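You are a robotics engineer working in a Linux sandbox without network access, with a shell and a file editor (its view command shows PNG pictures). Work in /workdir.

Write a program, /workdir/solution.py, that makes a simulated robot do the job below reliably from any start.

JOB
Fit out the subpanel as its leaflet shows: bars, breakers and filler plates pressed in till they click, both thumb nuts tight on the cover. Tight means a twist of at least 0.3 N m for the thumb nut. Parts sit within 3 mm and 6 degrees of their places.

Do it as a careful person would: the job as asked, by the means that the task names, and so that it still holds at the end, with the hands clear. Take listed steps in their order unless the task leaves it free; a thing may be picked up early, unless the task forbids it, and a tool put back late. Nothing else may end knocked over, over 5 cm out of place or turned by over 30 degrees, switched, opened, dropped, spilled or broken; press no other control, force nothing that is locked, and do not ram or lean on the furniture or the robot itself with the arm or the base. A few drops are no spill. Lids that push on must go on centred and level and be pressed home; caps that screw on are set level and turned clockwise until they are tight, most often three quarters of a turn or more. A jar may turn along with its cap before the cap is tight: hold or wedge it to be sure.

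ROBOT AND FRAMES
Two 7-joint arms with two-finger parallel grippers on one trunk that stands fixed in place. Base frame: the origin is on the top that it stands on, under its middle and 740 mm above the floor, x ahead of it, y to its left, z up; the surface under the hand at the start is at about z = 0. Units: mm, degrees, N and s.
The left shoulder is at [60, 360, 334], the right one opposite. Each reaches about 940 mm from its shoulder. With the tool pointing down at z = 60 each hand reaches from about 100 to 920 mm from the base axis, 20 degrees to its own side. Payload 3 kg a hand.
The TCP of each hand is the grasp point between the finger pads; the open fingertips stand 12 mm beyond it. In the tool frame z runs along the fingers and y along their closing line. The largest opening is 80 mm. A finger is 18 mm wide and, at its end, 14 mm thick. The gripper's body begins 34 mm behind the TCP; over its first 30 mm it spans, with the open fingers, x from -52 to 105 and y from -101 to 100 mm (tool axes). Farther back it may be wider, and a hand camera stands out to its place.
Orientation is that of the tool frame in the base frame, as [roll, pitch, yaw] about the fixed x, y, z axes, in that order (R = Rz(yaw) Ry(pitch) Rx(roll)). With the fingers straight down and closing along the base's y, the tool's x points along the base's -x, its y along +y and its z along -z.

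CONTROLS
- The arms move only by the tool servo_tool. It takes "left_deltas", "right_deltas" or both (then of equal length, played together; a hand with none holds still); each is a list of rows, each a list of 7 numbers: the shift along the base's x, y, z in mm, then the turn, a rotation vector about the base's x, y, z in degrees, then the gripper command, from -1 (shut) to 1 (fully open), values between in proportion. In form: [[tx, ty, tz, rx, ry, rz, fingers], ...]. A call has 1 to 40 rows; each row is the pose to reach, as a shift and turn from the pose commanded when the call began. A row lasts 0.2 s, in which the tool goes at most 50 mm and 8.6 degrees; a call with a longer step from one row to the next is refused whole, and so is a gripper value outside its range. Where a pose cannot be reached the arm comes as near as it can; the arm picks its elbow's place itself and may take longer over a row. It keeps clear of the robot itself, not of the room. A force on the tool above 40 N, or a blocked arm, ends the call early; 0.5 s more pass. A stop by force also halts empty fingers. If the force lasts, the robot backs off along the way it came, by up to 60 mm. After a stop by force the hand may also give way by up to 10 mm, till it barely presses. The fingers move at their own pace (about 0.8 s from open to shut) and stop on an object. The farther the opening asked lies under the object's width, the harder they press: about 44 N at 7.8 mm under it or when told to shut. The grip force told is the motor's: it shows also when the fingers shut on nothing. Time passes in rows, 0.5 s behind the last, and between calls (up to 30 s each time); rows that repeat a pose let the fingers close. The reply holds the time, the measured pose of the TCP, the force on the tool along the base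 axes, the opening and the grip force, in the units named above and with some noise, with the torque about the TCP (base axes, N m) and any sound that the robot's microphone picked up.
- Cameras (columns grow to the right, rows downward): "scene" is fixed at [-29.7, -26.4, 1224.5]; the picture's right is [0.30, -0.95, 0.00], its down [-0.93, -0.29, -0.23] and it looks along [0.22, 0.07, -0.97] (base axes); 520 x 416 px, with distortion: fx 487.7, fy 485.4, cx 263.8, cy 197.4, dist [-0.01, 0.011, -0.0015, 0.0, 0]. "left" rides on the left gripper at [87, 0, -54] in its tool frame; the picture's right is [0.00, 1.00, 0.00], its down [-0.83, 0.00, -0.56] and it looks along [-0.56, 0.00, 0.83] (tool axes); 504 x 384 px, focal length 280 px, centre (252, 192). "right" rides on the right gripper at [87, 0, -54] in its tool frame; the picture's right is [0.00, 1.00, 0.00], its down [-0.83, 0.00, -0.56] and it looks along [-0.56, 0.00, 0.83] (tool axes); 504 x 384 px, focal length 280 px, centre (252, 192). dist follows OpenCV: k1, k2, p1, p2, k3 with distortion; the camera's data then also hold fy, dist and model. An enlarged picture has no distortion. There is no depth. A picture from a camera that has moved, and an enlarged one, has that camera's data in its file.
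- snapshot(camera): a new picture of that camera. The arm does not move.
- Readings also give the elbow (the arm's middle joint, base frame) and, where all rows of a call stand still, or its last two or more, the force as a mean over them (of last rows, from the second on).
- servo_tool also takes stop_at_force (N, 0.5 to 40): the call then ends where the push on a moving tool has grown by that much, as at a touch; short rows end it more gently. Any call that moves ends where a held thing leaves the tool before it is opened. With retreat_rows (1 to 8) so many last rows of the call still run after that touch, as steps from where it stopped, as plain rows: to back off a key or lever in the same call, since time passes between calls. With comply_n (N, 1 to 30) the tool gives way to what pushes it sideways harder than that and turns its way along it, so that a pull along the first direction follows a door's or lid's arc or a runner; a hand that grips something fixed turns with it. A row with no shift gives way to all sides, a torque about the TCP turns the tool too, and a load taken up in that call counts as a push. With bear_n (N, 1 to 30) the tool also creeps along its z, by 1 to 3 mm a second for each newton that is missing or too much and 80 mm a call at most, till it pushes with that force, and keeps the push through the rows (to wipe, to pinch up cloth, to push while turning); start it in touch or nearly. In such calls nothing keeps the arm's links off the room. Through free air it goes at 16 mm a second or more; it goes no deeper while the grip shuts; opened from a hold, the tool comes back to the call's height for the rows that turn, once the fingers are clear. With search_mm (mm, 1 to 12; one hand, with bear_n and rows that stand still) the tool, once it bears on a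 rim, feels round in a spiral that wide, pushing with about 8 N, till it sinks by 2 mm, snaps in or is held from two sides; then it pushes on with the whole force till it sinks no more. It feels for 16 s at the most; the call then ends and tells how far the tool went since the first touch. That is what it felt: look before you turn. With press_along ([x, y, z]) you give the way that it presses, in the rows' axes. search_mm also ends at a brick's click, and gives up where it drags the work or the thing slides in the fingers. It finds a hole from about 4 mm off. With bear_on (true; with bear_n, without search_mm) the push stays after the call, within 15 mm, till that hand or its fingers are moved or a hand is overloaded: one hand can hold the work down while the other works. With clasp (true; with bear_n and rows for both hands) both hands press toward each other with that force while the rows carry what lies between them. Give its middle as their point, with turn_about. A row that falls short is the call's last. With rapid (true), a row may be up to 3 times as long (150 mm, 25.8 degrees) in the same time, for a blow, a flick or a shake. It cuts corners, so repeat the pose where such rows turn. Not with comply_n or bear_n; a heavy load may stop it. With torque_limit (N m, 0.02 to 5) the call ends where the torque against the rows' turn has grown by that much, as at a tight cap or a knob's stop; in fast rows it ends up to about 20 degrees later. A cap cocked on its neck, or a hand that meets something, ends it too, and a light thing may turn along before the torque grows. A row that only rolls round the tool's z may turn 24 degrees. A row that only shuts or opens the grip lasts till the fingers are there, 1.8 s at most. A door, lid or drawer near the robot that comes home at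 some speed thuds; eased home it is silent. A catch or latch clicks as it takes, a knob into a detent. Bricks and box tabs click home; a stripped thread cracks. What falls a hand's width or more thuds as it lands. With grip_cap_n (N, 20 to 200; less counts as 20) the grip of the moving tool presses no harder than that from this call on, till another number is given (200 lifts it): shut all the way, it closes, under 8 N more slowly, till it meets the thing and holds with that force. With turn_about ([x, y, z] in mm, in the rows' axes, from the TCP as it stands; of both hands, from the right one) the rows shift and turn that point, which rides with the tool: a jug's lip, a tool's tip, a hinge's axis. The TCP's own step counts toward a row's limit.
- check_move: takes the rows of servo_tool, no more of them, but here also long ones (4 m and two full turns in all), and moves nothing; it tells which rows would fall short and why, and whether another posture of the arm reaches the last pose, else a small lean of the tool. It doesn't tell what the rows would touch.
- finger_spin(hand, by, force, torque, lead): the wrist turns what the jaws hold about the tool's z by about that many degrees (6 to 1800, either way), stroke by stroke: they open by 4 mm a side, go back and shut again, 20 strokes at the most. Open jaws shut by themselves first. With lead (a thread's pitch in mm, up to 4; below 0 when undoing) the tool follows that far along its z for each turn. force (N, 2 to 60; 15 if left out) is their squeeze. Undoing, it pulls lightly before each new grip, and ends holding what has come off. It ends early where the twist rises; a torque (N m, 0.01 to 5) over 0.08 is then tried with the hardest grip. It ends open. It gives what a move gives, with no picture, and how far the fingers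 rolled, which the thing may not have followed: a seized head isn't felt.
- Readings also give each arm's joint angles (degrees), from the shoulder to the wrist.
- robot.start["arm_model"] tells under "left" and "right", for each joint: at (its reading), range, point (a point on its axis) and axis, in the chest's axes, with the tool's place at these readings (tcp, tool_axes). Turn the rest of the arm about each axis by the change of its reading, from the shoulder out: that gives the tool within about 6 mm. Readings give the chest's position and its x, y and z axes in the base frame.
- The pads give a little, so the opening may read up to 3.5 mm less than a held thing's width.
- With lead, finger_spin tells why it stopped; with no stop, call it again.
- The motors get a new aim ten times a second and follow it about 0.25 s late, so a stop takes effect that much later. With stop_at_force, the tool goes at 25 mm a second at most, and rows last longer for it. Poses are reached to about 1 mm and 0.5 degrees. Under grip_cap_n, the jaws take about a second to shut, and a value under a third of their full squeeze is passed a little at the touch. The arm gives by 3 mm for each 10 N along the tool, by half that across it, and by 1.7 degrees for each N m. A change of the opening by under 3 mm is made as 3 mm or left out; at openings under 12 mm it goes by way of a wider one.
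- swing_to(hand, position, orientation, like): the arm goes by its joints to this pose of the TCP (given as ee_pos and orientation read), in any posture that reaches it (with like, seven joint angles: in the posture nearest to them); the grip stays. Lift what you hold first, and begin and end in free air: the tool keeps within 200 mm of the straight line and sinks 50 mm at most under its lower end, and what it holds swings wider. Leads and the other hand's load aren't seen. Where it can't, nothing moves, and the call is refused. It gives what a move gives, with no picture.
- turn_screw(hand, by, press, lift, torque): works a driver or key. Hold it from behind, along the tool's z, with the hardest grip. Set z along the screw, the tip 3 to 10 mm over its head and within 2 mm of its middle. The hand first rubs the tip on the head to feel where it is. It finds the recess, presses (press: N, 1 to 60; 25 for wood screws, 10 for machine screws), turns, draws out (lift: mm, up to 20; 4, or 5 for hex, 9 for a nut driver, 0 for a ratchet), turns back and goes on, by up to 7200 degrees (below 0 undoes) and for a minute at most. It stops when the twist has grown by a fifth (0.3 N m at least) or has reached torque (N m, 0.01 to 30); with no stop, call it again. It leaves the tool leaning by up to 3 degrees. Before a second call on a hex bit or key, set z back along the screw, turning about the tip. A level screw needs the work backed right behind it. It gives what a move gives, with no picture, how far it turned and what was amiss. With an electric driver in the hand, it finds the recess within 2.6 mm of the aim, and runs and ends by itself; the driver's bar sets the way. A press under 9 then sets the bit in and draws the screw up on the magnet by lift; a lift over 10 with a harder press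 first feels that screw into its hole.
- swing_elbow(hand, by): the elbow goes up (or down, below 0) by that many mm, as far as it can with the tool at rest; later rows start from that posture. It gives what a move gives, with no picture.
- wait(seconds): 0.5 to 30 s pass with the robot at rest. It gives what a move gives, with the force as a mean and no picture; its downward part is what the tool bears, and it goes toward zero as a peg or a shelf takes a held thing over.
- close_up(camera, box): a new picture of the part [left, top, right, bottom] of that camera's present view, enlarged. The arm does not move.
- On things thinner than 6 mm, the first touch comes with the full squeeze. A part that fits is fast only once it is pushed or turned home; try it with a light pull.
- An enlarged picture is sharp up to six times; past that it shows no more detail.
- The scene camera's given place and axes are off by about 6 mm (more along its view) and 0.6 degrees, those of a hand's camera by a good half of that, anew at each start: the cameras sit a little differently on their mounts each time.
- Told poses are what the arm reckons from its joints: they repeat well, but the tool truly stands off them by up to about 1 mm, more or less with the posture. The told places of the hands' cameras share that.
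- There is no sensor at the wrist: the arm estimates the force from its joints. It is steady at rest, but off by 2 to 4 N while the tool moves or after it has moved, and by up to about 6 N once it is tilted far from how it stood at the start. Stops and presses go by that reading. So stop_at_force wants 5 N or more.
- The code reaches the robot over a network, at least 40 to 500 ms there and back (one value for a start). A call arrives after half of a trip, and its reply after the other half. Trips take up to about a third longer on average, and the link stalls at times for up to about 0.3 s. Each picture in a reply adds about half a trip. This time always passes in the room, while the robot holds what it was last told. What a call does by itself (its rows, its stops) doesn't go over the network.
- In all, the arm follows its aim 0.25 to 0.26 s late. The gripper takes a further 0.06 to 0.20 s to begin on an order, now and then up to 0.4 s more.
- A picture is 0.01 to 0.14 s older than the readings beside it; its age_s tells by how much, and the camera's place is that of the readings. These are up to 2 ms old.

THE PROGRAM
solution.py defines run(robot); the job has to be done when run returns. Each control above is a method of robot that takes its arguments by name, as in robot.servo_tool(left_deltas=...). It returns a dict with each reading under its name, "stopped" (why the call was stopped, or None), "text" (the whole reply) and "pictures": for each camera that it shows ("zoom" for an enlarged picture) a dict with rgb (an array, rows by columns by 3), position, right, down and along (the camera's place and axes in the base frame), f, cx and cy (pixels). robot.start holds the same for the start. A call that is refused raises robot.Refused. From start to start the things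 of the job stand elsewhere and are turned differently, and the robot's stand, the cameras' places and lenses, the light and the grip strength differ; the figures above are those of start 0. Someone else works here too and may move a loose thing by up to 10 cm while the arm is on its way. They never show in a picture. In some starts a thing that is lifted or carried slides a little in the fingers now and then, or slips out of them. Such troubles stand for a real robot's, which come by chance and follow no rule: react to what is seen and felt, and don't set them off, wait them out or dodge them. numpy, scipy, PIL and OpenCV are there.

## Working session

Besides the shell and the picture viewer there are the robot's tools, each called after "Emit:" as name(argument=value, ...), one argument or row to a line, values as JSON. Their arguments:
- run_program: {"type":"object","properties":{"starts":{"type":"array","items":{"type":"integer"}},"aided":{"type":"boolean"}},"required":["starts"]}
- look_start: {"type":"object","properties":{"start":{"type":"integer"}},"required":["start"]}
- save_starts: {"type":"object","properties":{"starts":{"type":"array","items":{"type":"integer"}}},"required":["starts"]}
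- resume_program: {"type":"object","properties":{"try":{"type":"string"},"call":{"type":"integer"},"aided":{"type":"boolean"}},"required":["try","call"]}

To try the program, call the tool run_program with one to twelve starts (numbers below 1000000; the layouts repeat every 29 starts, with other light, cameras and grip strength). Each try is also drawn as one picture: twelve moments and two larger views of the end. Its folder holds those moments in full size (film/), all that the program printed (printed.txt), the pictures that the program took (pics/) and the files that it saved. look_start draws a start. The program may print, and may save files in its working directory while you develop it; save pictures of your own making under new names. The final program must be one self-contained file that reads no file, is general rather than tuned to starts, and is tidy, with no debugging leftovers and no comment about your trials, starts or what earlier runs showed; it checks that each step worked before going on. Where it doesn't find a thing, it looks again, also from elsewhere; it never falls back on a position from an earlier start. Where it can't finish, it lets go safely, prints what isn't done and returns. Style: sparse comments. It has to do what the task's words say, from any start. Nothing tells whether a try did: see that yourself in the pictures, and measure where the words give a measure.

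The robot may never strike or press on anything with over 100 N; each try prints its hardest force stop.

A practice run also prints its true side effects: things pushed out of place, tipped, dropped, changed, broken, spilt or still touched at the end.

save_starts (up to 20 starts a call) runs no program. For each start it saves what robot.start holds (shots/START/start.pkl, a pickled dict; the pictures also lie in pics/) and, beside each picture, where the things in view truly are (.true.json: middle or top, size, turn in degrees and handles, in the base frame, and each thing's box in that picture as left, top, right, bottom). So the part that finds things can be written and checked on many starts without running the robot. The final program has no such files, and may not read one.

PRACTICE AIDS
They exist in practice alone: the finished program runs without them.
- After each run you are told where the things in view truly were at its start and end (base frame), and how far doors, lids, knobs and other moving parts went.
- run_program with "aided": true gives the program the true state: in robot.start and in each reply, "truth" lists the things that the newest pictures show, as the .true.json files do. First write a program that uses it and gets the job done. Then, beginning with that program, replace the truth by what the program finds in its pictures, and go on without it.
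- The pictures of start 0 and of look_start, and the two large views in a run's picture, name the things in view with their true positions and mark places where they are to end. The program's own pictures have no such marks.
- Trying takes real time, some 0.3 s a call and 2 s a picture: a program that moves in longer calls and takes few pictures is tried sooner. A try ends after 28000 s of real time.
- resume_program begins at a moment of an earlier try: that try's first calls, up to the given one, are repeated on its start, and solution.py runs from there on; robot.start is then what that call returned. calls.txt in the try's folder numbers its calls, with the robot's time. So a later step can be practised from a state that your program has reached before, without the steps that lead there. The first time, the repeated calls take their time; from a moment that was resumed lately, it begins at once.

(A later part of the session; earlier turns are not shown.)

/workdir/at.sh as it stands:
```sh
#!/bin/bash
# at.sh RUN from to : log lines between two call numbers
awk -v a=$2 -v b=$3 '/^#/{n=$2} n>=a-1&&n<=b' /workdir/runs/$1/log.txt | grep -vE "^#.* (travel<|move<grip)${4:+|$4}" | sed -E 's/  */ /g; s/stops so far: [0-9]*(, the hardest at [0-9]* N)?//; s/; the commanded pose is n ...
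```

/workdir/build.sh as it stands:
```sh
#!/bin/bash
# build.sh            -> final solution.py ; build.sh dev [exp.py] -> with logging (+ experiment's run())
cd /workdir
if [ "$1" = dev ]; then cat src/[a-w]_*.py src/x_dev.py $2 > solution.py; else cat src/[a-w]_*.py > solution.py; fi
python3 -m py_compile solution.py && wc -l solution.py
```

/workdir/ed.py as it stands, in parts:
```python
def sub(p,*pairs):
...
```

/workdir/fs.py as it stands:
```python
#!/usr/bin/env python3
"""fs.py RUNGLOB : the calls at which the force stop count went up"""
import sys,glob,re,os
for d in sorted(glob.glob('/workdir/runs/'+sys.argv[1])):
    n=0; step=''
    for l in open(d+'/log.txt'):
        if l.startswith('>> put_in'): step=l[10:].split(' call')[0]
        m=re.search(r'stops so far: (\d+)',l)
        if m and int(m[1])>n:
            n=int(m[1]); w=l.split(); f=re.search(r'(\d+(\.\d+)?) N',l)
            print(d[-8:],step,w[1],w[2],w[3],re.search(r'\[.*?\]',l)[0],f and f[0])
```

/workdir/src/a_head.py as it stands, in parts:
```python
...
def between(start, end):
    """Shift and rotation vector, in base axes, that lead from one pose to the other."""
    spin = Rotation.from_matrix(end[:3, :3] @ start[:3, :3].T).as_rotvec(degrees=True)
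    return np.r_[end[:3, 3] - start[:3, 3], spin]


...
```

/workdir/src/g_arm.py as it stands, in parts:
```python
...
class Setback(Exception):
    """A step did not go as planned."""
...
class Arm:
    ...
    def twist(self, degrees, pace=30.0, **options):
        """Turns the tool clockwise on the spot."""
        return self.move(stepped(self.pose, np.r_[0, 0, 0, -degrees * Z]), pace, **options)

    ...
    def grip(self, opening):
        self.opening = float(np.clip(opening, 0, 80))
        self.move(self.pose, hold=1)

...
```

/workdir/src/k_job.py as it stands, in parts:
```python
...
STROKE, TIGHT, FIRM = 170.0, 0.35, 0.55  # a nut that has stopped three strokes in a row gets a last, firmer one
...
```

```bash
cd /workdir && cat ed.py && python3 - <<'E'
from ed import sub
sub('k', '''        tight = 0
        for _ in range(25):
            arm.grip(0)
            if arm.width < 20:
                self.doubts.append(nut)
                raise Setback("the thumb nut came off its stud")
            stopped = arm.twist(STROKE, torque_limit=TIGHT)
            arm.grip(35)
            tight = tight + 1 if "torque" in (stopped or "") else 0
            if tight == 3:
                return
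            arm.twist(-between(arm.pose, start)[5], hold=1)
''', '''        stops = 0
        for _ in range(25):
            arm.grip(0)
            if arm.width < 20:
                self.doubts.append(nut)
                raise Setback("the thumb nut came off its stud")
            stopped = arm.twist(STROKE, torque_limit=TIGHT) if stops < 3 else arm.twist(60, torque_limit=FIRM)
            arm.grip(35)
            if stops == 3:
                return
            stops = stops + 1 if "torque" in (stopped or "") else 0
            arm.twist(-between(arm.pose, start)[5], hold=1)
''', 'TIGHT, STROKE = 0.35, 170.0', 'STROKE, TIGHT, FIRM = 170.0, 0.35, 0.55  # a nut that has stopped three strokes in a row gets a last, firmer one')
E
./build.sh dev && python3 -c "import solution" && W=400 ./sm.py '034*' | cut -c1-700
```

```text
def sub(p,*pairs):
    import glob
    p=glob.glob('/workdir/src/'+p+'_*.py')[0] if len(p)==1 else p
    s=open(p).read()
    for a,b in zip(pairs[::2],pairs[1::2]):
        if isinstance(a,tuple):
            assert s.count(a[0])==1,(p,a,s.count(a[0])); i=s.index(a[0]); j=s.index(a[1],i+1) if a[1] else len(s); s=s[:i]+b+s[j:]
        else:
            assert s.count(a)==1,(p,a,s.count(a)); s=s.replace(a,b)
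    open(p,'w').write(s)
2137 solution.py
034_start116 t=2148 ........ | WB134 phs | GB181 phs <221 has slid in the fingers> dps | MB256 pdps | RB306 pdps | BB354 ps | BB380 pdp <416 slipped out of the fingers> .ps | YB445 pdpdps | RB520 pdpdps | BB590 pd <611 slipped out of the fingers> .pdps | C671 ps | TN705 pdps | TN809 pdps <848 the left arm did not get through: stoppe> <848 slipped out of the fingers> .ps | FP936 ps | FP959 ps END cpu 325.77 calls 991 :: The subpanel is fitted out.
034_start117 t=402 ........ | WB137 G <147 was missed> .p.phs <192 no clear way for the right arm> s <192 no clear way for the right arm> d <192 no clear way for the right arm> d <192 no clear way for the right arm> d <192 no clear way for the right arm> d <192 no clear way for the ri ... ear way for the right arm> d <192 no clear way for the right arm> d <192 no clear way for the right arm> dddd END cpu 446.14 calls 195 :: Not done: no clear way for the right arm, so these are not fitted: white bar, green bar, main breaker, red bre
034_start120 t=2619 ........ 
    AUDIT BAD filler plate [  90.04 -184.03   11.  ] 8.62 0.0 0 0.63
    | WB153 G <172 lies differently> p <176 lies differently> ps <193 has slid in the fingers> dps | GB227 Gps | MB265 pdps | RB313 pdpdps | BB381 pdps | BB429 pdpdp <480 is not where it  ... 690 pdpdps | C763 ps | TN794 ps | TN880 p <896 slipped out of the fingers> .pdps | FP1010 pdps | FP1065 pdps END cpu 416.48 calls 1123 :: The subpanel is fitted out.
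034_start122 t=2193 ........ | WB139 phs <183 did not click> s | GB194 phs | MB245 pdpdps | RB317 pdps | BB366 pdps | BB412 pdpdps | YB481 pdps | RB528 pdps | BB585 pdpdps | C656 ps | TN683 pdps | TN796 pdps | FP903 ps | FP931 ps END cpu 288.77 calls 960 :: The subpanel is fitted out.
034_start123 t=2121 ........ | WB136 p.phs | GB199 phs | MB249 pdps [51N@298] [heard: pop@299] R | RB314 pdps | BB359 pdps | BB416 pdpdps | YB496 pdps | RB545 pdp <578 was missed> .pdps | BB629 pdpdps | C706 ps | TN736 pdps | TN841 pdps | FP953 ps | FP976 pdps END cpu 337.65 calls 1028 :: The subpanel is fitted out.
034_start124 t=2376 ........ | WB152 p.phs | GB215 phs <252 has slid in the fingers> dps | MB290 pdps | RB343 ps | BB368 pdps | BB414 p <425 slipped out of the fingers> .pdps | YB477 pdpdpdps | RB576 pdps | BB630 pdpdps | C705 ps | TN734 ps | TN815 ps | FP900 ps <917 the right arm did  ... t of the fingers> .pdps | FP969 pdps <1012 has slid in the fingers> dp <1034 slipped out of the fingers> .ps END cpu 326.18 calls 1068 :: The subpanel is fitted out.
034_start125 t=2416 ............ | WB160 p.p <189 slipped out of the fingers> .phdps <251 has slid in the fingers> dps | GB287 G <296 was missed> .phs | MB353 pdpdps | RB431 pdps | BB480 pdp <516 slipped out of the fingers> .ps | BB544 p <555 slipped out of the fingers> .pdps | YB606 pdps | RB660 pdps | BB708 pdpdps | C778 ps | TN806 ps | TN886 pdps | FP992 pdps | FP1037 ps END cpu 376.27 calls 1068 :: The subpanel is fitted out.
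034_start132 t=2062 ........ | WB140 phs <178 has slid in the fingers> dps | GB215 p.phs [52N@291] | MB293 pdps | RB348 pdps | BB396 pdps | BB444 pdps | YB493 p <508 slipped out of the fingers> .pdps | RB570 pdpdps | BB643 pdpdps | C724 ps | TN753 ps | TN837 pdps | FP949 ps | FP974 pdps END cpu 322.58 calls 1031 :: The subpanel is fitted out.
034_start134 t=2556 ........ | WB153 phs | GB200 G <208 was missed> .Gphs | MB279 pdpdps | RB350 pdpdps | BB424 pdps | BB473 pdpd <509 the right arm did not get through: stopp> <509 slipped out of the fingers> .pdpdps | YB585 pdpdps <651 the right arm did not get through: stopp> <651 s ... pdps | RB728 pdpdps | BB806 pdpdps | C883 ps | TN912 ps | TN996 pdps | FP1098 pdps | FP1148 G [46N@1162] Gps END cpu 409.07 calls 1209 :: The subpanel is fitted out.
034_start139 t=2346 ........ | WB152 phs | GB196 phs | MB242 pdps <278 the right arm did not get through: stopp> <278 slipped out of the fingers> .pdpdpdps | RB382 p <398 slipped out of the fingers> .pdpdps | BB486 pdps | BB543 pdpdps | YB614 pdps | RB662 pdpdps | BB739 pdpdps | C815 ps | TN843 pdps | TN953 ps | FP1038 ps <1054 has slid in the fingers> dps | FP1089 pdps END cpu 363.24 calls 1142 :: The subpanel is fitted out.
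034_start142 t=2375 ........ 
    AUDIT BAD rest [399.25 511.14   9.  ] 17.45 0.0 0 0.1
    
    AUDIT BAD red breaker [ 435.53 -177.16   12.55] 7.77 90.0 90 0.48
    
    AUDIT BAD green bar [485.03 346.95   7.41] 9.5 102.0 102 0.8
    | WB146 G <156 was missed> .G <177 lies different ... s | BB428 pdpdps | YB506 pdpdps | RB574 pdps | BB621 pdpdps | C693 ps | TN722 pdpdpdpdpdpdpdpdpdpdpdpdpdpdpd END cpu 625.61 calls 1023 :: Not done: it took too many moves, so these are not fitted: thumb nut, thumb nut, filler plate, filler plate.
034_start144 t=1996 ........ | WB137 phs | GB184 p.phs | MB255 pdpdps | RB336 pdps | BB384 p <392 lies differently> pdps | BB443 pdps | YB491 p <503 slipped out of the fingers> .pdps | RB554 pdpdps | BB629 pdpdps | C704 ps | TN735 p <752 slipped out of the fingers> .ps | TN840 ps | FP922 ps | FP948 ps END cpu 292.74 calls 976 :: The subpanel is fitted out.
```

Emit:
run_program(
  starts=[142,117,171,146,147,148,150,155,156,157,158,159],
  aided=true,
)

```text
start 142: the program ran to its end; ended at 2441 s after 1170 calls; force stops 3, the hardest at 55 N; side effects: none; picture: runs/037_start142/film.png
truly, at the start (base frame, mm): subpanel cover middle [396.0, 494.0, 31.0], turned 180.0 degrees; white neutral bar middle [490.0, 245.0, 12.0], turned -90.0 degrees; green ground bar middle [476.0, 344.0, 7.0], turned -26.0 degrees; white main breaker middle [320.0, -85.0, 25.0], turned -58.0 degrees; red breaker middle [318.0, -192.0, 12.0], turned 97.0 degrees; blue breaker middle [499.0, 56.0, 12.0], turned -10.0 degrees; blue breaker middle [377.0, -321.0, 12.0], turned -21.0 degrees; yellow breaker middle [556.0, -107.0, 12.0], turned 37.0 degrees; red breaker middle [443.0, -175.0, 12.0], turned -44.0 degrees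; filler plate middle [173.0, 220.0, 11.0], turned -127.0 degrees; thumb nut middle [448.0, 170.0, 9.0], turned 141.0 degrees; thumb nut middle [536.0, 215.0, 9.0], turned -169.0 degrees; subpanel leaflet middle [665.0, 233.0, 133.0], turned -90.0 degrees; cover rest middle [396.0, 494.0, 9.0], turned -90.0 degrees
truly, at the end (base frame, mm): subpanel cover middle [326.0, 199.0, 75.0], turned -90.0 degrees; white neutral bar middle [273.0, 266.0, 42.0], turned -90.0 degrees; green ground bar middle [273.0, 134.0, 42.0], turned -90.0 degrees; white main breaker middle [353.0, 302.0, 51.0], turned -90.0 degrees; red breaker middle [353.0, 264.0, 51.0], turned -90.0 degrees; blue breaker middle [353.0, 213.0, 51.0], turned -91.0 degrees; blue breaker middle [353.0, 238.0, 51.0], turned -91.0 degrees; yellow breaker middle [353.0, 187.0, 51.0], turned -91.0 degrees; red breaker middle [353.0, 162.0, 51.0], turned -90.0 degrees; blue breaker middle [353.0, 137.0, 51.0], turned -90.0 degrees; filler plate middle [354.0, 84.0, 69.0], turned -90.0 degrees; filler plate middle [354.0, 110.0, 69.0], turned 90.0 degrees; thumb nut middle [305.0, 49.0, 74.0], turned 108.0 degrees; thumb nut middle [305.0, 351.0, 74.0], turned 73.0 degrees
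The subpanel is fitted out.

start 117: the program ran to its end; ended at 2357 s after 1161 calls; force stops 0; side effects: none; picture: runs/037_start117/film.png
truly, at the start (base frame, mm): subpanel cover middle [304.0, 595.0, 24.0], turned 59.0 degrees; white neutral bar middle [528.0, 253.0, 7.0], turned -84.0 degrees; green ground bar middle [447.0, 96.0, 12.0], turned -94.0 degrees; white main breaker middle [171.0, 88.0, 25.0], turned 139.0 degrees; red breaker middle [537.0, 22.0, 12.0], turned 54.0 degrees; blue breaker middle [236.0, -222.0, 12.0], turned -112.0 degrees; blue breaker middle [493.0, -225.0, 12.0], turned 176.0 degrees; yellow breaker middle [329.0, -76.0, 12.0], turned 150.0 degrees; red breaker middle [612.0, -107.0, 12.0], turned -33.0 degrees; filler plate middle [431.0, -52.0, 11.0], turned 62.0 degrees; filler plate middle [142.0, -37.0, 11.0], turned -152.0 degrees; thumb nut middle [474.0, 328.0, 9.0], turned -140.0 degrees; thumb nut middle [453.0, 267.0, 9.0], turned 137.0 degrees; subpanel leaflet middle [670.0, 220.0, 133.0], turned -90.0 degrees; cover rest middle [308.0, 513.0, 9.0], turned -100.0 degrees; manifold leaflet middle [886.0, 230.0, 133.0], turned 90.0 degrees
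truly, at the end (base frame, mm): subpanel cover middle [324.0, 199.0, 75.0], turned -90.0 degrees; white neutral bar middle [273.0, 266.0, 42.0], turned 90.0 degrees; green ground bar middle [273.0, 134.0, 42.0], turned -90.0 degrees; white main breaker middle [353.0, 302.0, 51.0], turned -90.0 degrees; red breaker middle [353.0, 162.0, 51.0], turned -90.0 degrees; blue breaker middle [353.0, 213.0, 51.0], turned -90.0 degrees; blue breaker middle [353.0, 238.0, 51.0], turned -90.0 degrees; yellow breaker middle [353.0, 187.0, 51.0], turned -90.0 degrees; red breaker middle [353.0, 264.0, 51.0], turned -90.0 degrees; blue breaker middle [353.0, 136.0, 51.0], turned -90.0 degrees; filler plate middle [352.0, 110.0, 69.0], turned 89.0 degrees; filler plate middle [352.0, 85.0, 69.0], turned -90.0 degrees; thumb nut middle [305.0, 351.0, 74.0], turned 89.0 degrees; thumb nut middle [305.0, 49.0, 74.0], turned 139.0 degrees
The subpanel is fitted out.

start 171: the program ran to its end; ended at 2129 s after 1035 calls; force stops 0; side effects: none; picture: runs/037_start171/film.png
truly, at the start (base frame, mm): subpanel cover middle [396.0, 494.0, 31.0], turned 180.0 degrees; white neutral bar middle [490.0, 245.0, 12.0], turned -90.0 degrees; green ground bar middle [476.0, 344.0, 7.0], turned -26.0 degrees; white main breaker middle [320.0, -85.0, 25.0], turned -58.0 degrees; red breaker middle [318.0, -192.0, 12.0], turned 97.0 degrees; blue breaker middle [499.0, 56.0, 12.0], turned -10.0 degrees; blue breaker middle [377.0, -321.0, 12.0], turned -21.0 degrees; yellow breaker middle [556.0, -107.0, 12.0], turned 37.0 degrees; red breaker middle [443.0, -175.0, 12.0], turned -44.0 degrees; filler plate middle [173.0, 220.0, 11.0], turned -127.0 degrees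; thumb nut middle [448.0, 170.0, 9.0], turned 141.0 degrees; thumb nut middle [536.0, 215.0, 9.0], turned -169.0 degrees; cover rest middle [396.0, 494.0, 9.0], turned -90.0 degrees; subpanel leaflet middle [665.0, 233.0, 133.0], turned -90.0 degrees
truly, at the end (base frame, mm): subpanel cover middle [325.0, 199.0, 75.0], turned -90.0 degrees; white neutral bar middle [273.0, 266.0, 42.0], turned 90.0 degrees; green ground bar middle [273.0, 134.0, 42.0], turned -90.0 degrees; white main breaker middle [353.0, 302.0, 51.0], turned -90.0 degrees; red breaker middle [353.0, 263.0, 51.0], turned -90.0 degrees; blue breaker middle [353.0, 213.0, 51.0], turned -90.0 degrees; blue breaker middle [353.0, 238.0, 51.0], turned -90.0 degrees; yellow breaker middle [353.0, 187.0, 51.0], turned -90.0 degrees; red breaker middle [353.0, 162.0, 51.0], turned -90.0 degrees; blue breaker middle [353.0, 137.0, 51.0], turned -90.0 degrees; filler plate middle [353.0, 84.0, 69.0], turned 90.0 degrees; filler plate middle [353.0, 110.0, 69.0], turned 90.0 degrees; thumb nut middle [305.0, 49.0, 74.0], turned 139.0 degrees; thumb nut middle [305.0, 351.0, 74.0], turned -22.0 degrees
The subpanel is fitted out.

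start 146: the program ran to its end; ended at 2271 s after 1117 calls; force stops 0; side effects: none; picture: runs/037_start146/film.png
truly, at the start (base frame, mm): subpanel cover middle [304.0, 595.0, 24.0], turned 59.0 degrees; white neutral bar middle [528.0, 253.0, 7.0], turned -84.0 degrees; green ground bar middle [447.0, 96.0, 12.0], turned -94.0 degrees; white main breaker middle [171.0, 88.0, 25.0], turned 139.0 degrees; red breaker middle [537.0, 22.0, 12.0], turned 54.0 degrees; blue breaker middle [236.0, -222.0, 12.0], turned -112.0 degrees; blue breaker middle [493.0, -225.0, 12.0], turned 176.0 degrees; yellow breaker middle [329.0, -76.0, 12.0], turned 150.0 degrees; red breaker middle [612.0, -107.0, 12.0], turned -33.0 degrees; blue breaker middle [283.0, -331.0, 12.0], turned -99.0 degrees; filler plate middle [431.0, -52.0, 11.0], turned 62.0 degrees; thumb nut middle [474.0, 328.0, 9.0], turned -140.0 degrees; thumb nut middle [453.0, 267.0, 9.0], turned 137.0 degrees; subpanel leaflet middle [670.0, 220.0, 133.0], turned -90.0 degrees; cover rest middle [308.0, 513.0, 9.0], turned -100.0 degrees
truly, at the end (base frame, mm): subpanel cover middle [325.0, 199.0, 75.0], turned -90.0 degrees; white neutral bar middle [273.0, 266.0, 42.0], turned -90.0 degrees; green ground bar middle [273.0, 134.0, 42.0], turned -90.0 degrees; white main breaker middle [353.0, 302.0, 51.0], turned -90.0 degrees; red breaker middle [353.0, 162.0, 51.0], turned -90.0 degrees; blue breaker middle [353.0, 213.0, 51.0], turned -90.0 degrees; blue breaker middle [353.0, 238.0, 51.0], turned -90.0 degrees; yellow breaker middle [353.0, 187.0, 51.0], turned -90.0 degrees; red breaker middle [353.0, 264.0, 51.0], turned -90.0 degrees; blue breaker middle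 [353.0, 136.0, 51.0], turned -90.0 degrees; filler plate middle [353.0, 110.0, 69.0], turned 90.0 degrees; filler plate middle [353.0, 84.0, 69.0], turned -91.0 degrees; thumb nut middle [305.0, 351.0, 74.0], turned 87.0 degrees; thumb nut middle [305.0, 49.0, 74.0], turned 135.0 degrees
The subpanel is fitted out.

start 147: the program ran to its end; ended at 1917 s after 993 calls; force stops 0; side effects: none; picture: runs/037_start147/film.png
truly, at the start (base frame, mm): subpanel cover middle [251.0, 452.0, 26.0], turned 104.0 degrees; white neutral bar middle [441.0, 200.0, 7.0], turned 84.0 degrees; green ground bar middle [505.0, -6.0, 7.0], turned 53.0 degrees; white main breaker middle [220.0, -207.0, 25.0], turned -163.0 degrees; red breaker middle [154.0, 72.0, 12.0], turned 97.0 degrees; blue breaker middle [544.0, -185.0, 12.0], turned -152.0 degrees; blue breaker middle [241.0, -349.0, 12.0], turned 37.0 degrees; yellow breaker middle [427.0, -111.0, 12.0], turned -150.0 degrees; red breaker middle [469.0, -310.0, 12.0], turned -169.0 degrees; blue breaker middle [410.0, -198.0, 12.0], turned 153.0 degrees; filler plate middle [317.0, -147.0, 11.0], turned 62.0 degrees; filler plate middle [409.0, -391.0, 11.0], turned 109.0 degrees; thumb nut middle [496.0, 202.0, 9.0], turned 154.0 degrees; thumb nut middle [464.0, 92.0, 9.0], turned -122.0 degrees; subpanel leaflet middle [671.0, 108.0, 133.0], turned -90.0 degrees; cover rest middle [297.0, 396.0, 9.0], turned -84.0 degrees
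truly, at the end (base frame, mm): subpanel cover middle [325.0, 99.0, 75.0], turned -90.0 degrees; white neutral bar middle [273.0, 166.0, 42.0], turned -90.0 degrees; white main breaker middle [353.0, 202.0, 51.0], turned -90.0 degrees; red breaker middle [353.0, 62.0, 51.0], turned -90.0 degrees; blue breaker middle [353.0, 113.0, 51.0], turned -90.0 degrees; blue breaker middle [353.0, 138.0, 51.0], turned -90.0 degrees; yellow breaker middle [353.0, 87.0, 51.0], turned -90.0 degrees; red breaker middle [353.0, 164.0, 51.0], turned -90.0 degrees; blue breaker middle [353.0, 36.0, 51.0], turned -90.0 degrees; filler plate middle [353.0, -16.0, 69.0], turned 90.0 degrees; filler plate middle [353.0, 10.0, 69.0], turned -90.0 degrees; thumb nut middle [305.0, 251.0, 74.0], turned 85.0 degrees; thumb nut middle [305.0, -51.0, 74.0], turned -114.0 degrees
The subpanel is fitted out.

start 148: the program ran to its end; ended at 459 s after 251 calls; force stops 0; side effects: none; picture: runs/037_start148/film.png
truly, at the start (base frame, mm): subpanel cover middle [304.0, 543.0, 31.0], turned 170.0 degrees; white neutral bar middle [452.0, 200.0, 7.0], turned 94.0 degrees; green ground bar middle [502.0, -4.0, 7.0], turned 108.0 degrees; white main breaker middle [642.0, 25.0, 25.0], turned 12.0 degrees; red breaker middle [244.0, -226.0, 12.0], turned 11.0 degrees; blue breaker middle [364.0, -98.0, 12.0], turned -118.0 degrees; yellow breaker middle [365.0, -3.0, 12.0], turned 126.0 degrees; red breaker middle [346.0, -213.0, 12.0], turned 116.0 degrees; blue breaker middle [263.0, -355.0, 12.0], turned -134.0 degrees; filler plate middle [573.0, -223.0, 11.0], turned -27.0 degrees; thumb nut middle [472.0, 372.0, 9.0], turned -177.0 degrees; thumb nut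 middle [441.0, 305.0, 9.0], turned 35.0 degrees; subpanel leaflet middle [618.0, 308.0, 133.0], turned -89.0 degrees; cover rest middle [334.0, 505.0, 9.0], turned -87.0 degrees
truly, at the end (base frame, mm): subpanel cover middle [304.0, 543.0, 31.0], turned 170.0 degrees; white neutral bar middle [273.0, 266.0, 42.0], turned 90.0 degrees; green ground bar middle [374.0, -63.0, 37.0], turned 86.0 degrees; white main breaker middle [642.0, 25.0, 25.0], turned 12.0 degrees; red breaker middle [244.0, -226.0, 12.0], turned 11.0 degrees; blue breaker middle [364.0, -98.0, 12.0], turned -117.0 degrees; blue breaker middle [134.0, 24.0, 12.0], turned -141.0 degrees; yellow breaker middle [366.0, -3.0, 12.0], turned 152.0 degrees; red breaker middle [346.0, -213.0, 12.0], turned 116.0 degrees; filler plate middle [131.0, 215.0, 11.0], turned 36.0 degrees; thumb nut middle [472.0, 372.0, 9.0], turned -177.0 degrees; thumb nut middle [441.0, 305.0, 9.0], turned 35.0 degrees; subpanel leaflet middle [619.0, 308.0, 133.0], turned -89.0 degrees
Not done: no clear way for the right arm, so these are not fitted: green bar, main breaker, red breaker, blue breaker, blue breaker, yellow breaker, red breaker, blue breaker, cover, thumb nut, thumb nut, filler plate, filler plate.

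start 150: the program ran to its end; ended at 2197 s after 1051 calls; force stops 1, the hardest at 58 N; side effects: none; picture: runs/037_start150/film.png
truly, at the start (base frame, mm): subpanel cover middle [393.0, 627.0, 24.0], turned -105.0 degrees; white neutral bar middle [441.0, 271.0, 8.0], turned -73.0 degrees; green ground bar middle [501.0, 35.0, 7.0], turned -174.0 degrees; white main breaker middle [605.0, -58.0, 25.0], turned -44.0 degrees; red breaker middle [178.0, -209.0, 12.0], turned -82.0 degrees; blue breaker middle [358.0, -128.0, 12.0], turned -83.0 degrees; blue breaker middle [319.0, 8.0, 35.0], turned 102.0 degrees; red breaker middle [268.0, -324.0, 12.0], turned 53.0 degrees; blue breaker middle [468.0, -94.0, 12.0], turned 83.0 degrees; filler plate middle [160.0, 10.0, 11.0], turned -170.0 degrees; filler plate middle [152.0, -66.0, 11.0], turned 63.0 degrees; thumb nut middle [471.0, 148.0, 9.0], turned 161.0 degrees; thumb nut middle [503.0, 309.0, 9.0], turned 59.0 degrees; subpanel leaflet middle [659.0, 289.0, 133.0], turned -90.0 degrees; cover rest middle [389.0, 525.0, 9.0], turned -104.0 degrees; manifold leaflet middle [886.0, 230.0, 133.0], turned 90.0 degrees
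truly, at the end (base frame, mm): subpanel cover middle [326.0, 198.0, 75.0], turned -90.0 degrees; white main breaker middle [353.0, 302.0, 51.0], turned -90.0 degrees; red breaker middle [353.0, 162.0, 51.0], turned -90.0 degrees; blue breaker middle [353.0, 238.0, 51.0], turned -90.0 degrees; blue breaker middle [353.0, 213.0, 51.0], turned -90.0 degrees; yellow breaker middle [353.0, 187.0, 51.0], turned -90.0 degrees; red breaker middle [353.0, 263.0, 51.0], turned -90.0 degrees; blue breaker middle [353.0, 136.0, 51.0], turned -90.0 degrees; filler plate middle [354.0, 110.0, 69.0], turned 90.0 degrees; filler plate middle [354.0, 84.0, 69.0], turned 91.0 degrees; thumb nut middle [305.0, 49.0, 74.0], turned 128.0 degrees; thumb nut middle [305.0, 351.0, 74.0], turned -88.0 degrees
The subpanel is fitted out.

start 155: the program ran to its end; ended at 2373 s after 1119 calls; force stops 1, the hardest at 82 N; side effects: none; picture: runs/037_start155/film.png
truly, at the start (base frame, mm): subpanel cover middle [294.0, 409.0, 25.0], turned 106.0 degrees; white neutral bar middle [495.0, 93.0, 7.0], turned 86.0 degrees; green ground bar middle [303.0, -322.0, 7.0], turned -116.0 degrees; white main breaker middle [101.0, -215.0, 25.0], turned -13.0 degrees; red breaker middle [204.0, -345.0, 12.0], turned -73.0 degrees; blue breaker middle [162.0, -489.0, 12.0], turned -86.0 degrees; blue breaker middle [506.0, -205.0, 12.0], turned -89.0 degrees; yellow breaker middle [396.0, -374.0, 12.0], turned -154.0 degrees; red breaker middle [459.0, -491.0, 12.0], turned 129.0 degrees; blue breaker middle [616.0, -239.0, 12.0], turned 102.0 degrees; filler plate middle [180.0, -91.0, 11.0], turned -80.0 degrees; filler plate middle [396.0, -266.0, 11.0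], turned -139.0 degrees; thumb nut middle [437.0, 180.0, 9.0], turned -30.0 degrees; thumb nut middle [458.0, -53.0, 9.0], turned 178.0 degrees; subpanel leaflet middle [653.0, 77.0, 133.0], turned -84.0 degrees; cover rest middle [324.0, 310.0, 9.0], turned -92.0 degrees
truly, at the end (base frame, mm): subpanel cover middle [325.0, -1.0, 75.0], turned -90.0 degrees; white main breaker middle [353.0, 102.0, 51.0], turned -90.0 degrees; red breaker middle [353.0, -38.0, 51.0], turned -90.0 degrees; blue breaker middle [353.0, 13.0, 51.0], turned -90.0 degrees; blue breaker middle [353.0, 38.0, 51.0], turned -90.0 degrees; yellow breaker middle [353.0, -13.0, 51.0], turned -90.0 degrees; red breaker middle [353.0, 63.0, 51.0], turned -90.0 degrees; blue breaker middle [353.0, -64.0, 51.0], turned -90.0 degrees; filler plate middle [354.0, -115.0, 69.0], turned -90.0 degrees; filler plate middle [354.0, -90.0, 69.0], turned -90.0 degrees; thumb nut middle [305.0, 151.0, 74.0], turned -64.0 degrees; thumb nut middle [305.0, -151.0, 74.0], turned -158.0 degrees
The subpanel is fitted out.

start 156: the program ran to its end; ended at 1877 s after 827 calls; force stops 0; side effects: none; picture: runs/037_start156/film.png
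truly, at the start (base frame, mm): subpanel cover middle [288.0, 548.0, 29.0], turned -178.0 degrees; white neutral bar middle [420.0, 396.0, 7.0], turned -19.0 degrees; green ground bar middle [509.0, 118.0, 7.0], turned 133.0 degrees; white main breaker middle [339.0, -34.0, 35.0], turned -83.0 degrees; red breaker middle [545.0, -144.0, 12.0], turned -116.0 degrees; blue breaker middle [432.0, -217.0, 12.0], turned -144.0 degrees; blue breaker middle [553.0, -46.0, 12.0], turned -43.0 degrees; red breaker middle [219.0, 61.0, 35.0], turned -3.0 degrees; blue breaker middle [298.0, -214.0, 12.0], turned 135.0 degrees; filler plate middle [352.0, -131.0, 11.0], turned -89.0 degrees; thumb nut middle [504.0, 198.0, 9.0], turned -100.0 degrees; thumb nut middle [484.0, 259.0, 9.0], turned 169.0 degrees; subpanel leaflet middle [669.0, 249.0, 133.0], turned -90.0 degrees; cover rest middle [377.0, 541.0, 9.0], turned -83.0 degrees
truly, at the end (base frame, mm): subpanel cover middle [325.0, 199.0, 75.0], turned -90.0 degrees; white neutral bar middle [273.0, 266.0, 42.0], turned 90.0 degrees; green ground bar middle [273.0, 134.0, 42.0], turned -90.0 degrees; white main breaker middle [353.0, 302.0, 51.0], turned -90.0 degrees; red breaker middle [353.0, 162.0, 51.0], turned -90.0 degrees; blue breaker middle [353.0, 238.0, 51.0], turned -90.0 degrees; blue breaker middle [353.0, 136.0, 51.0], turned -90.0 degrees; yellow breaker middle [353.0, 187.0, 51.0], turned -90.0 degrees; red breaker middle [353.0, 263.0, 51.0], turned -90.0 degrees; blue breaker middle [353.0, 213.0, 51.0], turned -90.0 degrees; filler plate middle [353.0, 110.0, 69.0], turned -90.0 degrees; filler plate middle [353.0, 84.0, 69.0], turned 90.0 degrees; thumb nut middle [305.0, 49.0, 74.0],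 turned 43.0 degrees; thumb nut middle [305.0, 351.0, 74.0], turned -102.0 degrees; cover rest middle [377.0, 541.0, 9.0], turned -83.0 degrees
The subpanel is fitted out.

start 157: the program ran to its end; ended at 2363 s after 1164 calls; force stops 2, the hardest at 40 N; side effects: none; picture: runs/037_start157/film.png
truly, at the start (base frame, mm): subpanel cover middle [292.0, 605.0, 30.0], turned 177.0 degrees; white neutral bar middle [490.0, 245.0, 12.0], turned -90.0 degrees; green ground bar middle [494.0, 133.0, 7.0], turned 121.0 degrees; white main breaker middle [182.0, 260.0, 25.0], turned -171.0 degrees; blue breaker middle [383.0, -135.0, 12.0], turned 94.0 degrees; blue breaker middle [443.0, -264.0, 12.0], turned -155.0 degrees; yellow breaker middle [557.0, -172.0, 12.0], turned 49.0 degrees; red breaker middle [304.0, -319.0, 12.0], turned -22.0 degrees; blue breaker middle [270.0, -165.0, 35.0], turned -93.0 degrees; filler plate middle [484.0, -47.0, 11.0], turned 104.0 degrees; thumb nut middle [514.0, 327.0, 9.0], turned 105.0 degrees; thumb nut middle [442.0, 250.0, 9.0], turned 110.0 degrees; cover rest middle [318.0, 508.0, 9.0], turned -104.0 degrees; subpanel leaflet middle [654.0, 256.0, 133.0], turned -90.0 degrees
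truly, at the end (base frame, mm): subpanel cover middle [325.0, 199.0, 75.0], turned -90.0 degrees; white neutral bar middle [273.0, 266.0, 42.0], turned 90.0 degrees; green ground bar middle [273.0, 134.0, 42.0], turned 90.0 degrees; white main breaker middle [353.0, 302.0, 51.0], turned -90.0 degrees; red breaker middle [353.0, 162.0, 51.0], turned -90.0 degrees; blue breaker middle [353.0, 213.0, 51.0], turned -90.0 degrees; blue breaker middle [353.0, 136.0, 51.0], turned -90.0 degrees; yellow breaker middle [353.0, 187.0, 51.0], turned -90.0 degrees; red breaker middle [353.0, 263.0, 51.0], turned -90.0 degrees; blue breaker middle [353.0, 238.0, 51.0], turned -90.0 degrees; filler plate middle [353.0, 84.0, 69.0], turned -90.0 degrees; filler plate middle [353.0, 110.0, 69.0], turned 90.0 degrees; thumb nut middle [305.0, 49.0, 74.0], turned 38.0 degrees; thumb nut middle [305.0, 351.0, 74.0], turned -20.0 degrees
The subpanel is fitted out.

start 158: the program ran to its end; ended at 2377 s after 1021 calls; force stops 0; side effects: none; picture: runs/037_start158/film.png
truly, at the start (base frame, mm): subpanel cover middle [331.0, 298.0, 29.0], turned -14.0 degrees; white neutral bar middle [500.0, -41.0, 7.0], turned 15.0 degrees; green ground bar middle [240.0, -279.0, 7.0], turned -66.0 degrees; white main breaker middle [527.0, -438.0, 25.0], turned -52.0 degrees; red breaker middle [508.0, -146.0, 12.0], turned 27.0 degrees; blue breaker middle [173.0, -469.0, 12.0], turned -128.0 degrees; blue breaker middle [400.0, -458.0, 12.0], turned -118.0 degrees; yellow breaker middle [359.0, -220.0, 12.0], turned -46.0 degrees; red breaker middle [355.0, -329.0, 12.0], turned -36.0 degrees; blue breaker middle [584.0, -269.0, 12.0], turned -112.0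 degrees; filler plate middle [61.0, -152.0, 11.0], turned 112.0 degrees; filler plate middle [131.0, -50.0, 11.0], turned -135.0 degrees; thumb nut middle [476.0, 48.0, 9.0], turned -98.0 degrees; thumb nut middle [453.0, 138.0, 9.0], turned -16.0 degrees; subpanel leaflet middle [670.0, 31.0, 133.0], turned -90.0 degrees; manifold leaflet middle [886.0, 30.0, 133.0], turned 90.0 degrees
truly, at the end (base frame, mm): subpanel cover middle [324.0, -2.0, 75.0], turned -90.0 degrees; white main breaker middle [353.0, 102.0, 51.0], turned -90.0 degrees; red breaker middle [353.0, -38.0, 51.0], turned -90.0 degrees; blue breaker middle [353.0, -63.0, 51.0], turned -90.0 degrees; blue breaker middle [353.0, 13.0, 51.0], turned -90.0 degrees; yellow breaker middle [353.0, -13.0, 51.0], turned -90.0 degrees; red breaker middle [353.0, 64.0, 51.0], turned -90.0 degrees; blue breaker middle [353.0, 38.0, 51.0], turned -89.0 degrees; filler plate middle [352.0, -116.0, 69.0], turned -90.0 degrees; filler plate middle [352.0, -90.0, 69.0], turned 90.0 degrees; thumb nut middle [305.0, 151.0, 74.0], turned 176.0 degrees; thumb nut middle [305.0, -151.0, 74.0], turned -84.0 degrees
The subpanel is fitted out.

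start 159: the program ran to its end; ended at 1989 s after 1052 calls; force stops 0; side effects: none; picture: runs/037_start159/film.png
truly, at the start (base frame, mm): subpanel cover middle [395.0, 400.0, 31.0], turned 180.0 degrees; white neutral bar middle [522.0, -49.0, 7.0], turned 89.0 degrees; green ground bar middle [539.0, -176.0, 7.0], turned -49.0 degrees; white main breaker middle [313.0, -121.0, 25.0], turned 97.0 degrees; red breaker middle [418.0, -195.0, 12.0], turned 50.0 degrees; blue breaker middle [187.0, -247.0, 12.0], turned 5.0 degrees; blue breaker middle [425.0, -395.0, 12.0], turned 152.0 degrees; yellow breaker middle [230.0, -393.0, 12.0], turned 91.0 degrees; red breaker middle [115.0, -61.0, 12.0], turned -158.0 degrees; blue breaker middle [314.0, -233.0, 12.0], turned -92.0 degrees; filler plate middle [172.0, 145.0, 11.0], turned -84.0 degrees; filler plate middle [558.0, -288.0, 11.0], turned 91.0 degrees; thumb nut middle [508.0, 263.0, 9.0], turned -22.0 degrees; thumb nut middle [469.0, 199.0, 9.0], turned 12.0 degrees; subpanel leaflet middle [664.0, 140.0, 133.0], turned -90.0 degrees; cover rest middle [395.0, 400.0, 9.0], turned -90.0 degrees
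truly, at the end (base frame, mm): subpanel cover middle [325.0, 101.0, 75.0], turned -90.0 degrees; white neutral bar middle [273.0, 166.0, 42.0], turned -90.0 degrees; white main breaker middle [353.0, 202.0, 51.0], turned -90.0 degrees; red breaker middle [353.0, 163.0, 51.0], turned -90.0 degrees; blue breaker middle [353.0, 113.0, 51.0], turned -90.0 degrees; blue breaker middle [353.0, 138.0, 51.0], turned -90.0 degrees; yellow breaker middle [353.0, 87.0, 51.0], turned -90.0 degrees; red breaker middle [353.0, 62.0, 51.0], turned -90.0 degrees; blue breaker middle [353.0, 37.0, 51.0], turned -90.0 degrees; filler plate middle [353.0, -14.0, 69.0], turned -90.0 degrees; filler plate middle [353.0, 12.0, 69.0], turned 90.0 degrees; thumb nut middle [305.0, 251.0, 74.0], turned 93.0 degrees; thumb nut middle [305.0, -51.0, 74.0], turned -55.0 degrees
The subpanel is fitted out.
```

```bash
cd /workdir && mkdir -p bak/run037 && cp src/* bak/run037/; ./fs.py '037*' | cut -c1-260; W=900 ./sm.py '037*' | cut -c1-1100
```

```text
start142 red breaker 413 l move<bear<press_home [353.  263.4  72.1] 55 N
start142 red breaker 414 l move<bear<press_home [353.  263.2  72.3] 55 N
start142 filler plate 1075 r move<drag<g [156.4 205.1  34.2] 55 N
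start150 red breaker 441 l move<bear<press_home [353.1 264.5  79.8] 58 N
start155 cover 845 l move<bear<lay_on [304.7  -1.3  81.5] 82 N
start157 green bar 243 l move<feel<drag [488.8 130.5  27.7] 40 N
start157 red breaker 707 r move<dip<__exit__ [ 363.3 -129.4   40.8] 40 N
037_start117 t=2357 ........ 
    AUDIT BAD green bar [452.68  96.7    7.41] 5.72 102.0 0 0.52
    | WB151 G <168 lies differently> p.phs | GB230 G <238 lies differently> G <252 lies differently> G <266 lies differently> G <279 lies differently> p..p <310 lies differently> ps | MB336 pdpdps | RB417 pdpdps | BB488 pdps | BB536 pdpdps | YB612 pdpdps | RB689 pdpdps | BB768 pdpdps | C845 ps | TN873 pdps | TN988 pdps | FP1084 ps | FP1111 pdps END cpu 356.73 calls 1161 :: The subpanel is fitted out.
037_start142 t=2440 ........ 
    AUDIT BAD rest [396.29 510.55   9.  ] 16.56 0.0 0 0.09
    | WB153 G <171 lies differently> ps | GB198 phs | MB246 pdps | RB304 p <315 was missed> .pdp <346 lies differently> p <350 lies differently> p <354 lies differently> p <358 lies differently> pdp <383 lies differently> p <387 lies differently> ps [55N@413] | BB416 pdps | BB466 pdpd <509 the right arm did not get through: stopp> <509 slipped out of the fingers> .pdps | YB562 pdpdps | RB633 pd <651 slipped out of the fingers> .pdps | BB711 pdp <745 slipped out of the fingers> .pdp <777 lies differently> p <782 lies differently> ps | C808 ps | TN834 ps | TN914 pdps | FP1018 pdps | FP1065 Gpdps END cpu 320.29 calls 1146 :: The subpanel is fitted out.
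037_start146 t=2271 ........ 
    AUDIT BAD green bar [452.08  97.79   7.41] 5.38 102.0 0 0.52
    | WB145 Gp.phs | GB223 Gp.ps | MB291 pdpdps | RB361 pdpdps | BB433 pd <446 the right arm did not get through: stopp> <446 slipped out of the fingers> .ps | BB476 p <491 slipped out of the fingers> .pdpdps | YB576 pdpdps | RB649 pdpdps | BB723 pdp <758 was missed> .pdps | C817 ps | TN841 pdps | TN941 pdps | FP1040 ps | FP1067 pdps END cpu 327.07 calls 1117 :: The subpanel is fitted out.
037_start147 t=1917 ........ | WB164 Gphs | GB225 phs | MB266 pdpdps | RB337 pdps | BB387 pdps | BB440 pdpdps | YB512 pdpdps | RB585 pdpdps | BB656 pdpdps | C732 ps | TN761 ps | TN838 pdps | FP938 ps | FP962 ps END cpu 246.21 calls 993 :: The subpanel is fitted out.
037_start148 t=459 ........ | WB142 G <176 lies differently> phs | GB219 phs <248 no clear way for the right arm> s <248 no clear way for the right arm> d <248 no clear way for the right arm> d <248 no clear way for the right arm> d <248 no clear way for the right arm> d <248 no clear way for the right arm> d <248 no clear way for the right arm> d <248 no clear way for the right arm> d <248 no clear way for the right arm> d <248 no clear way for the right arm> d <248 no clear way for the right arm> d <248 no clear way for the right arm> d <248 no clear way for the right arm> d <248 no clear way for the right arm ...  <248 no clear way for the right arm> d <248 no clear way for the right arm> d <248 no clear way for the right arm> d <248 no clear way for the right arm> d <248 no clear way for the right arm> d <248 no clear way for the right arm> d <248 no clear way for the right arm> dddd END cpu 554.5 calls 251 :: Not done: no clear way for the right arm, so these are not fitted: green bar, main breaker, red breaker, blue 
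037_start150 t=2197 ........ 
    AUDIT BAD white bar [440.31 271.3    7.41] 0.75 102.0 96 0.93
    | WB153 G <177 lies differently> Gp.phs | GB252 phs | MB299 pdps | RB350 p <362 slipped out of the fingers> .pd <381 the right arm did not get through: stopp> <381 slipped out of the fingers> .pdp <413 lies differently> p <417 lies differently> ps [58N@441] | BB443 pdps | BB498 pdps | YB552 pdps | RB601 pdpdps | BB679 pd <692 slipped out of the fingers> .ps | C730 ps | TN758 pdps | TN859 pdps | FP963 ps | FP993 pdps END cpu 303.92 calls 1051 :: The subpanel is fitted out.
037_start155 t=2372 ........ | WB173 G <204 lies differently> phs <245 did not click> s <258 did not click> dps | GB292 phs | MB334 pdpdps | RB407 pdpdps | BB479 pdps | BB527 pdps | YB575 pdpdps | RB645 pdpdpdps | BB746 pdpdps | C818 ps [82N@845] [heard: pop@845] | TN848 pdps | TN942 pdps | FP1039 ps | FP1065 pdps END cpu 322.77 calls 1119 :: The subpanel is fitted out.
037_start156 t=1877 ........ | WB147 phs | GB193 phs | MB241 ps | RB266 ps | BB292 p <301 was missed> .pdps | BB360 pdps | YB419 pdpdps | RB492 pdps | BB540 pdps | C587 p <593 the left arm cannot fold so far> ps | TN620 ps | TN700 ps | FP774 ps | FP799 ps END cpu 200.22 calls 827 :: The subpanel is fitted out.
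037_start157 t=2362 .............. | WB184 G <202 lies differently> p <206 lies differently> ps | GB232 G [40N@243] <252 is not where it was> .Gp.phs | MB339 G <353 lies differently> pdpd <389 the right arm did not get through: stopp> <389 slipped out of the fingers> .pdpdps | RB466 pdps | BB516 ps | BB544 pdps | YB595 pdpdps | RB666 pdp <708 slipped out of the fingers> .p <723 slipped out of the fingers> .pdpdps | BB797 pdps | C852 ps | TN880 pdps | TN983 ps | FP1059 ps | FP1088 Gpdps END cpu 335.73 calls 1164 :: The subpanel is fitted out.
037_start158 t=2377 ........ | WB168 phs | GB210 p.p <245 was missed> .phs | MB301 pdps | RB347 pdpdps | BB419 pdps | BB464 pdps [heard: pop@511] R | YB524 pdps | RB575 pdpdps | BB645 pdpdps | C718 ps | TN741 ps | TN815 ps | FP893 pdps | FP943 Gpdps END cpu 243.37 calls 1021 :: The subpanel is fitted out.
037_start159 t=1989 ........ | WB168 phdps | GB236 phs | MB278 pdp <313 was missed> .pdpdps | RB389 pdps | BB438 pdps | BB487 pdps | YB542 pdpdps | RB616 pdpdps | BB696 pdpdps | C770 ps | TN798 ps | TN878 pdps | FP978 ps [heard: snap, pop@1001] | FP1003 pdps END cpu 263.49 calls 1052 :: The subpanel is fitted out.
037_start171 t=2128 ........ | WB147 G <163 lies differently> p.ps | GB213 phs | MB265 pdps | RB325 pd <339 the right arm did not get through: stopp> <339 slipped out of the fingers> .ps | BB369 pdps | BB415 pdp <453 was missed> .pdps | YB512 pdpdps | RB584 pdps <620 the right arm did not get through: stopp> <620 slipped out of the fingers> .ps | BB648 pdpdps | C720 ps | TN749 ps | TN822 pdps | FP916 pdps | FP968 Gpdps END cpu 290.47 calls 1035 :: The subpanel is fitted out.
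```

```bash
cd /workdir && ./at.sh 037_start155 836 850 | cut -c1-330; echo; ./at.sh 037_start159 997 1004 | cut -c1-330
```

```text
# 835 l move<travel<hover 1683.4 [394.4 347.6 173.1] F [-3.2 2.7 -4.6] w 13.9 
# 836 l swing<travel<hover 1687.8 [304.7 -1.9 179.9] F [-0.2 0.9 -3.6] w 13.9 
# 838 l look<gauge<gauge close_up
 gauge 0.1s True 0.85 0.85 [0.57 -20.98 18.48] [-0.26 0. -0.97]
# 839 l look<sight_panel<g close_up
 sight_panel 1.0s 0.56 [-2.68 -0.06 -0.01 0. -0. 0. ]
# 840 l move<feel<seat 1692.8 [303.1 -0.3 155.7] F [-1.4 1.9 -3.4] w 13.9 s10
# 841 l move<feel<seat 1695.6 [301.8 0.5 113.4] F [-0.8 0.8 -3.2] w 13.9 s10
# 842 l look<gauge<gauge close_up
 gauge 0.1s True 0.84 0.84 [0.48 -20.94 18.57] [-0.26 0. -0.97]
# 843 l move<feel<seat 1697.8 [302.3 -1. 109. ] F [-0.1 2.3 -1.8] w 13.9 s15
# 844 l move<feel<lay_on 1703.0 [302.9 0.2 90.8] F [1.6 3.4 -2.6] w 13.9 s7 stopped in row 22 (left hand): the force on the tool changed by as much as was asked; the commanded pose now lies on the row's line, as far alon
# 845 l move<bear<lay_on 1710.5 [304.7 -1.3 81.5] F [-1.5 2.1 1.2] w 13.9 {'bear_n': 12, 'press_along': [0, 0, -1], 'search_mm': 4} the left tool went since the first touch: [1.6, -1.1, 0.6] heard: pop  stopped in row 13
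# 846 l move<feel<lay_on 1711.9 [304.8 -2. 81.6] F [-1. 3.5 2.7] w 13.9 s6 heard: snap 
# 848 l move<dip<__exit__ 1716.4 [304.4 -2.1 179.3] F [-0.8 0. 1.2] w 22.1 
>> put_in thumb nut call 848 t 1716.4
>> pick thumb nut [438.39 180.05 9. ] left 7.13 26.6 [0. 0. 17.92] [-0.13 -0.22 -0.97]
# 849 l swing<travel<hover 1721.4 [439.4 182. 117.7] F [-1. 1.5 1.2] w 22.1 

# 996 r move<feel<seat 1877.8 [353.6 7. 155.3] F [-0.1 -0.9 0.8] w 27.4 s10
# 997 r move<feel<seat 1881.8 [353.3 7.7 97.8] F [1.6 -2.9 0.5] w 27.4 s10
# 998 r look<gauge<gauge close_up
 gauge 3.0s True 0.63 0.67 [-1.98 0.02 22.64] [0. -0. -1.]
# 999 r move<feel<seat 1886.4 [353.2 8.6 92.3] F [0.5 -1.6 0.9] w 27.4 s15
# 1000 r move<feel<press_home 1888.7 [354.1 8.8 85.8] F [0.5 -0.4 0.7] w 27.4 s7 stopped in row 9 (right hand): the force on the tool changed by as much as was asked; the commanded pose now lies on the row's line, as far
# 1001 r move<bear<press_home 1891.0 [353.3 10.4 80.5] F [0.2 -2.1 2.5] w 27.4 {'bear_n': 20, 'press_along': [0, 0, -1], 'search_mm': 3} the right tool went since the first touch: [-0.5, 1.2, -4.7] heard: snap, pop stopp
# 1003 r move<dip<__exit__ 1894.8 [353.4 10.3 180.5] F [1.9 -0.2 -0.7] w 35.3 
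>> put_in filler plate call 1003 t 1894.8
>> pick filler plate [170.49 147.1 11. ] right 8.4 10 [0. 0. 23.] [-0. -0. -1.]
# 1004 r swing<travel<hover 1898.7 [170.8 147.4 123.1] F [1.7 -2.2 0.4] w 35.3 
```

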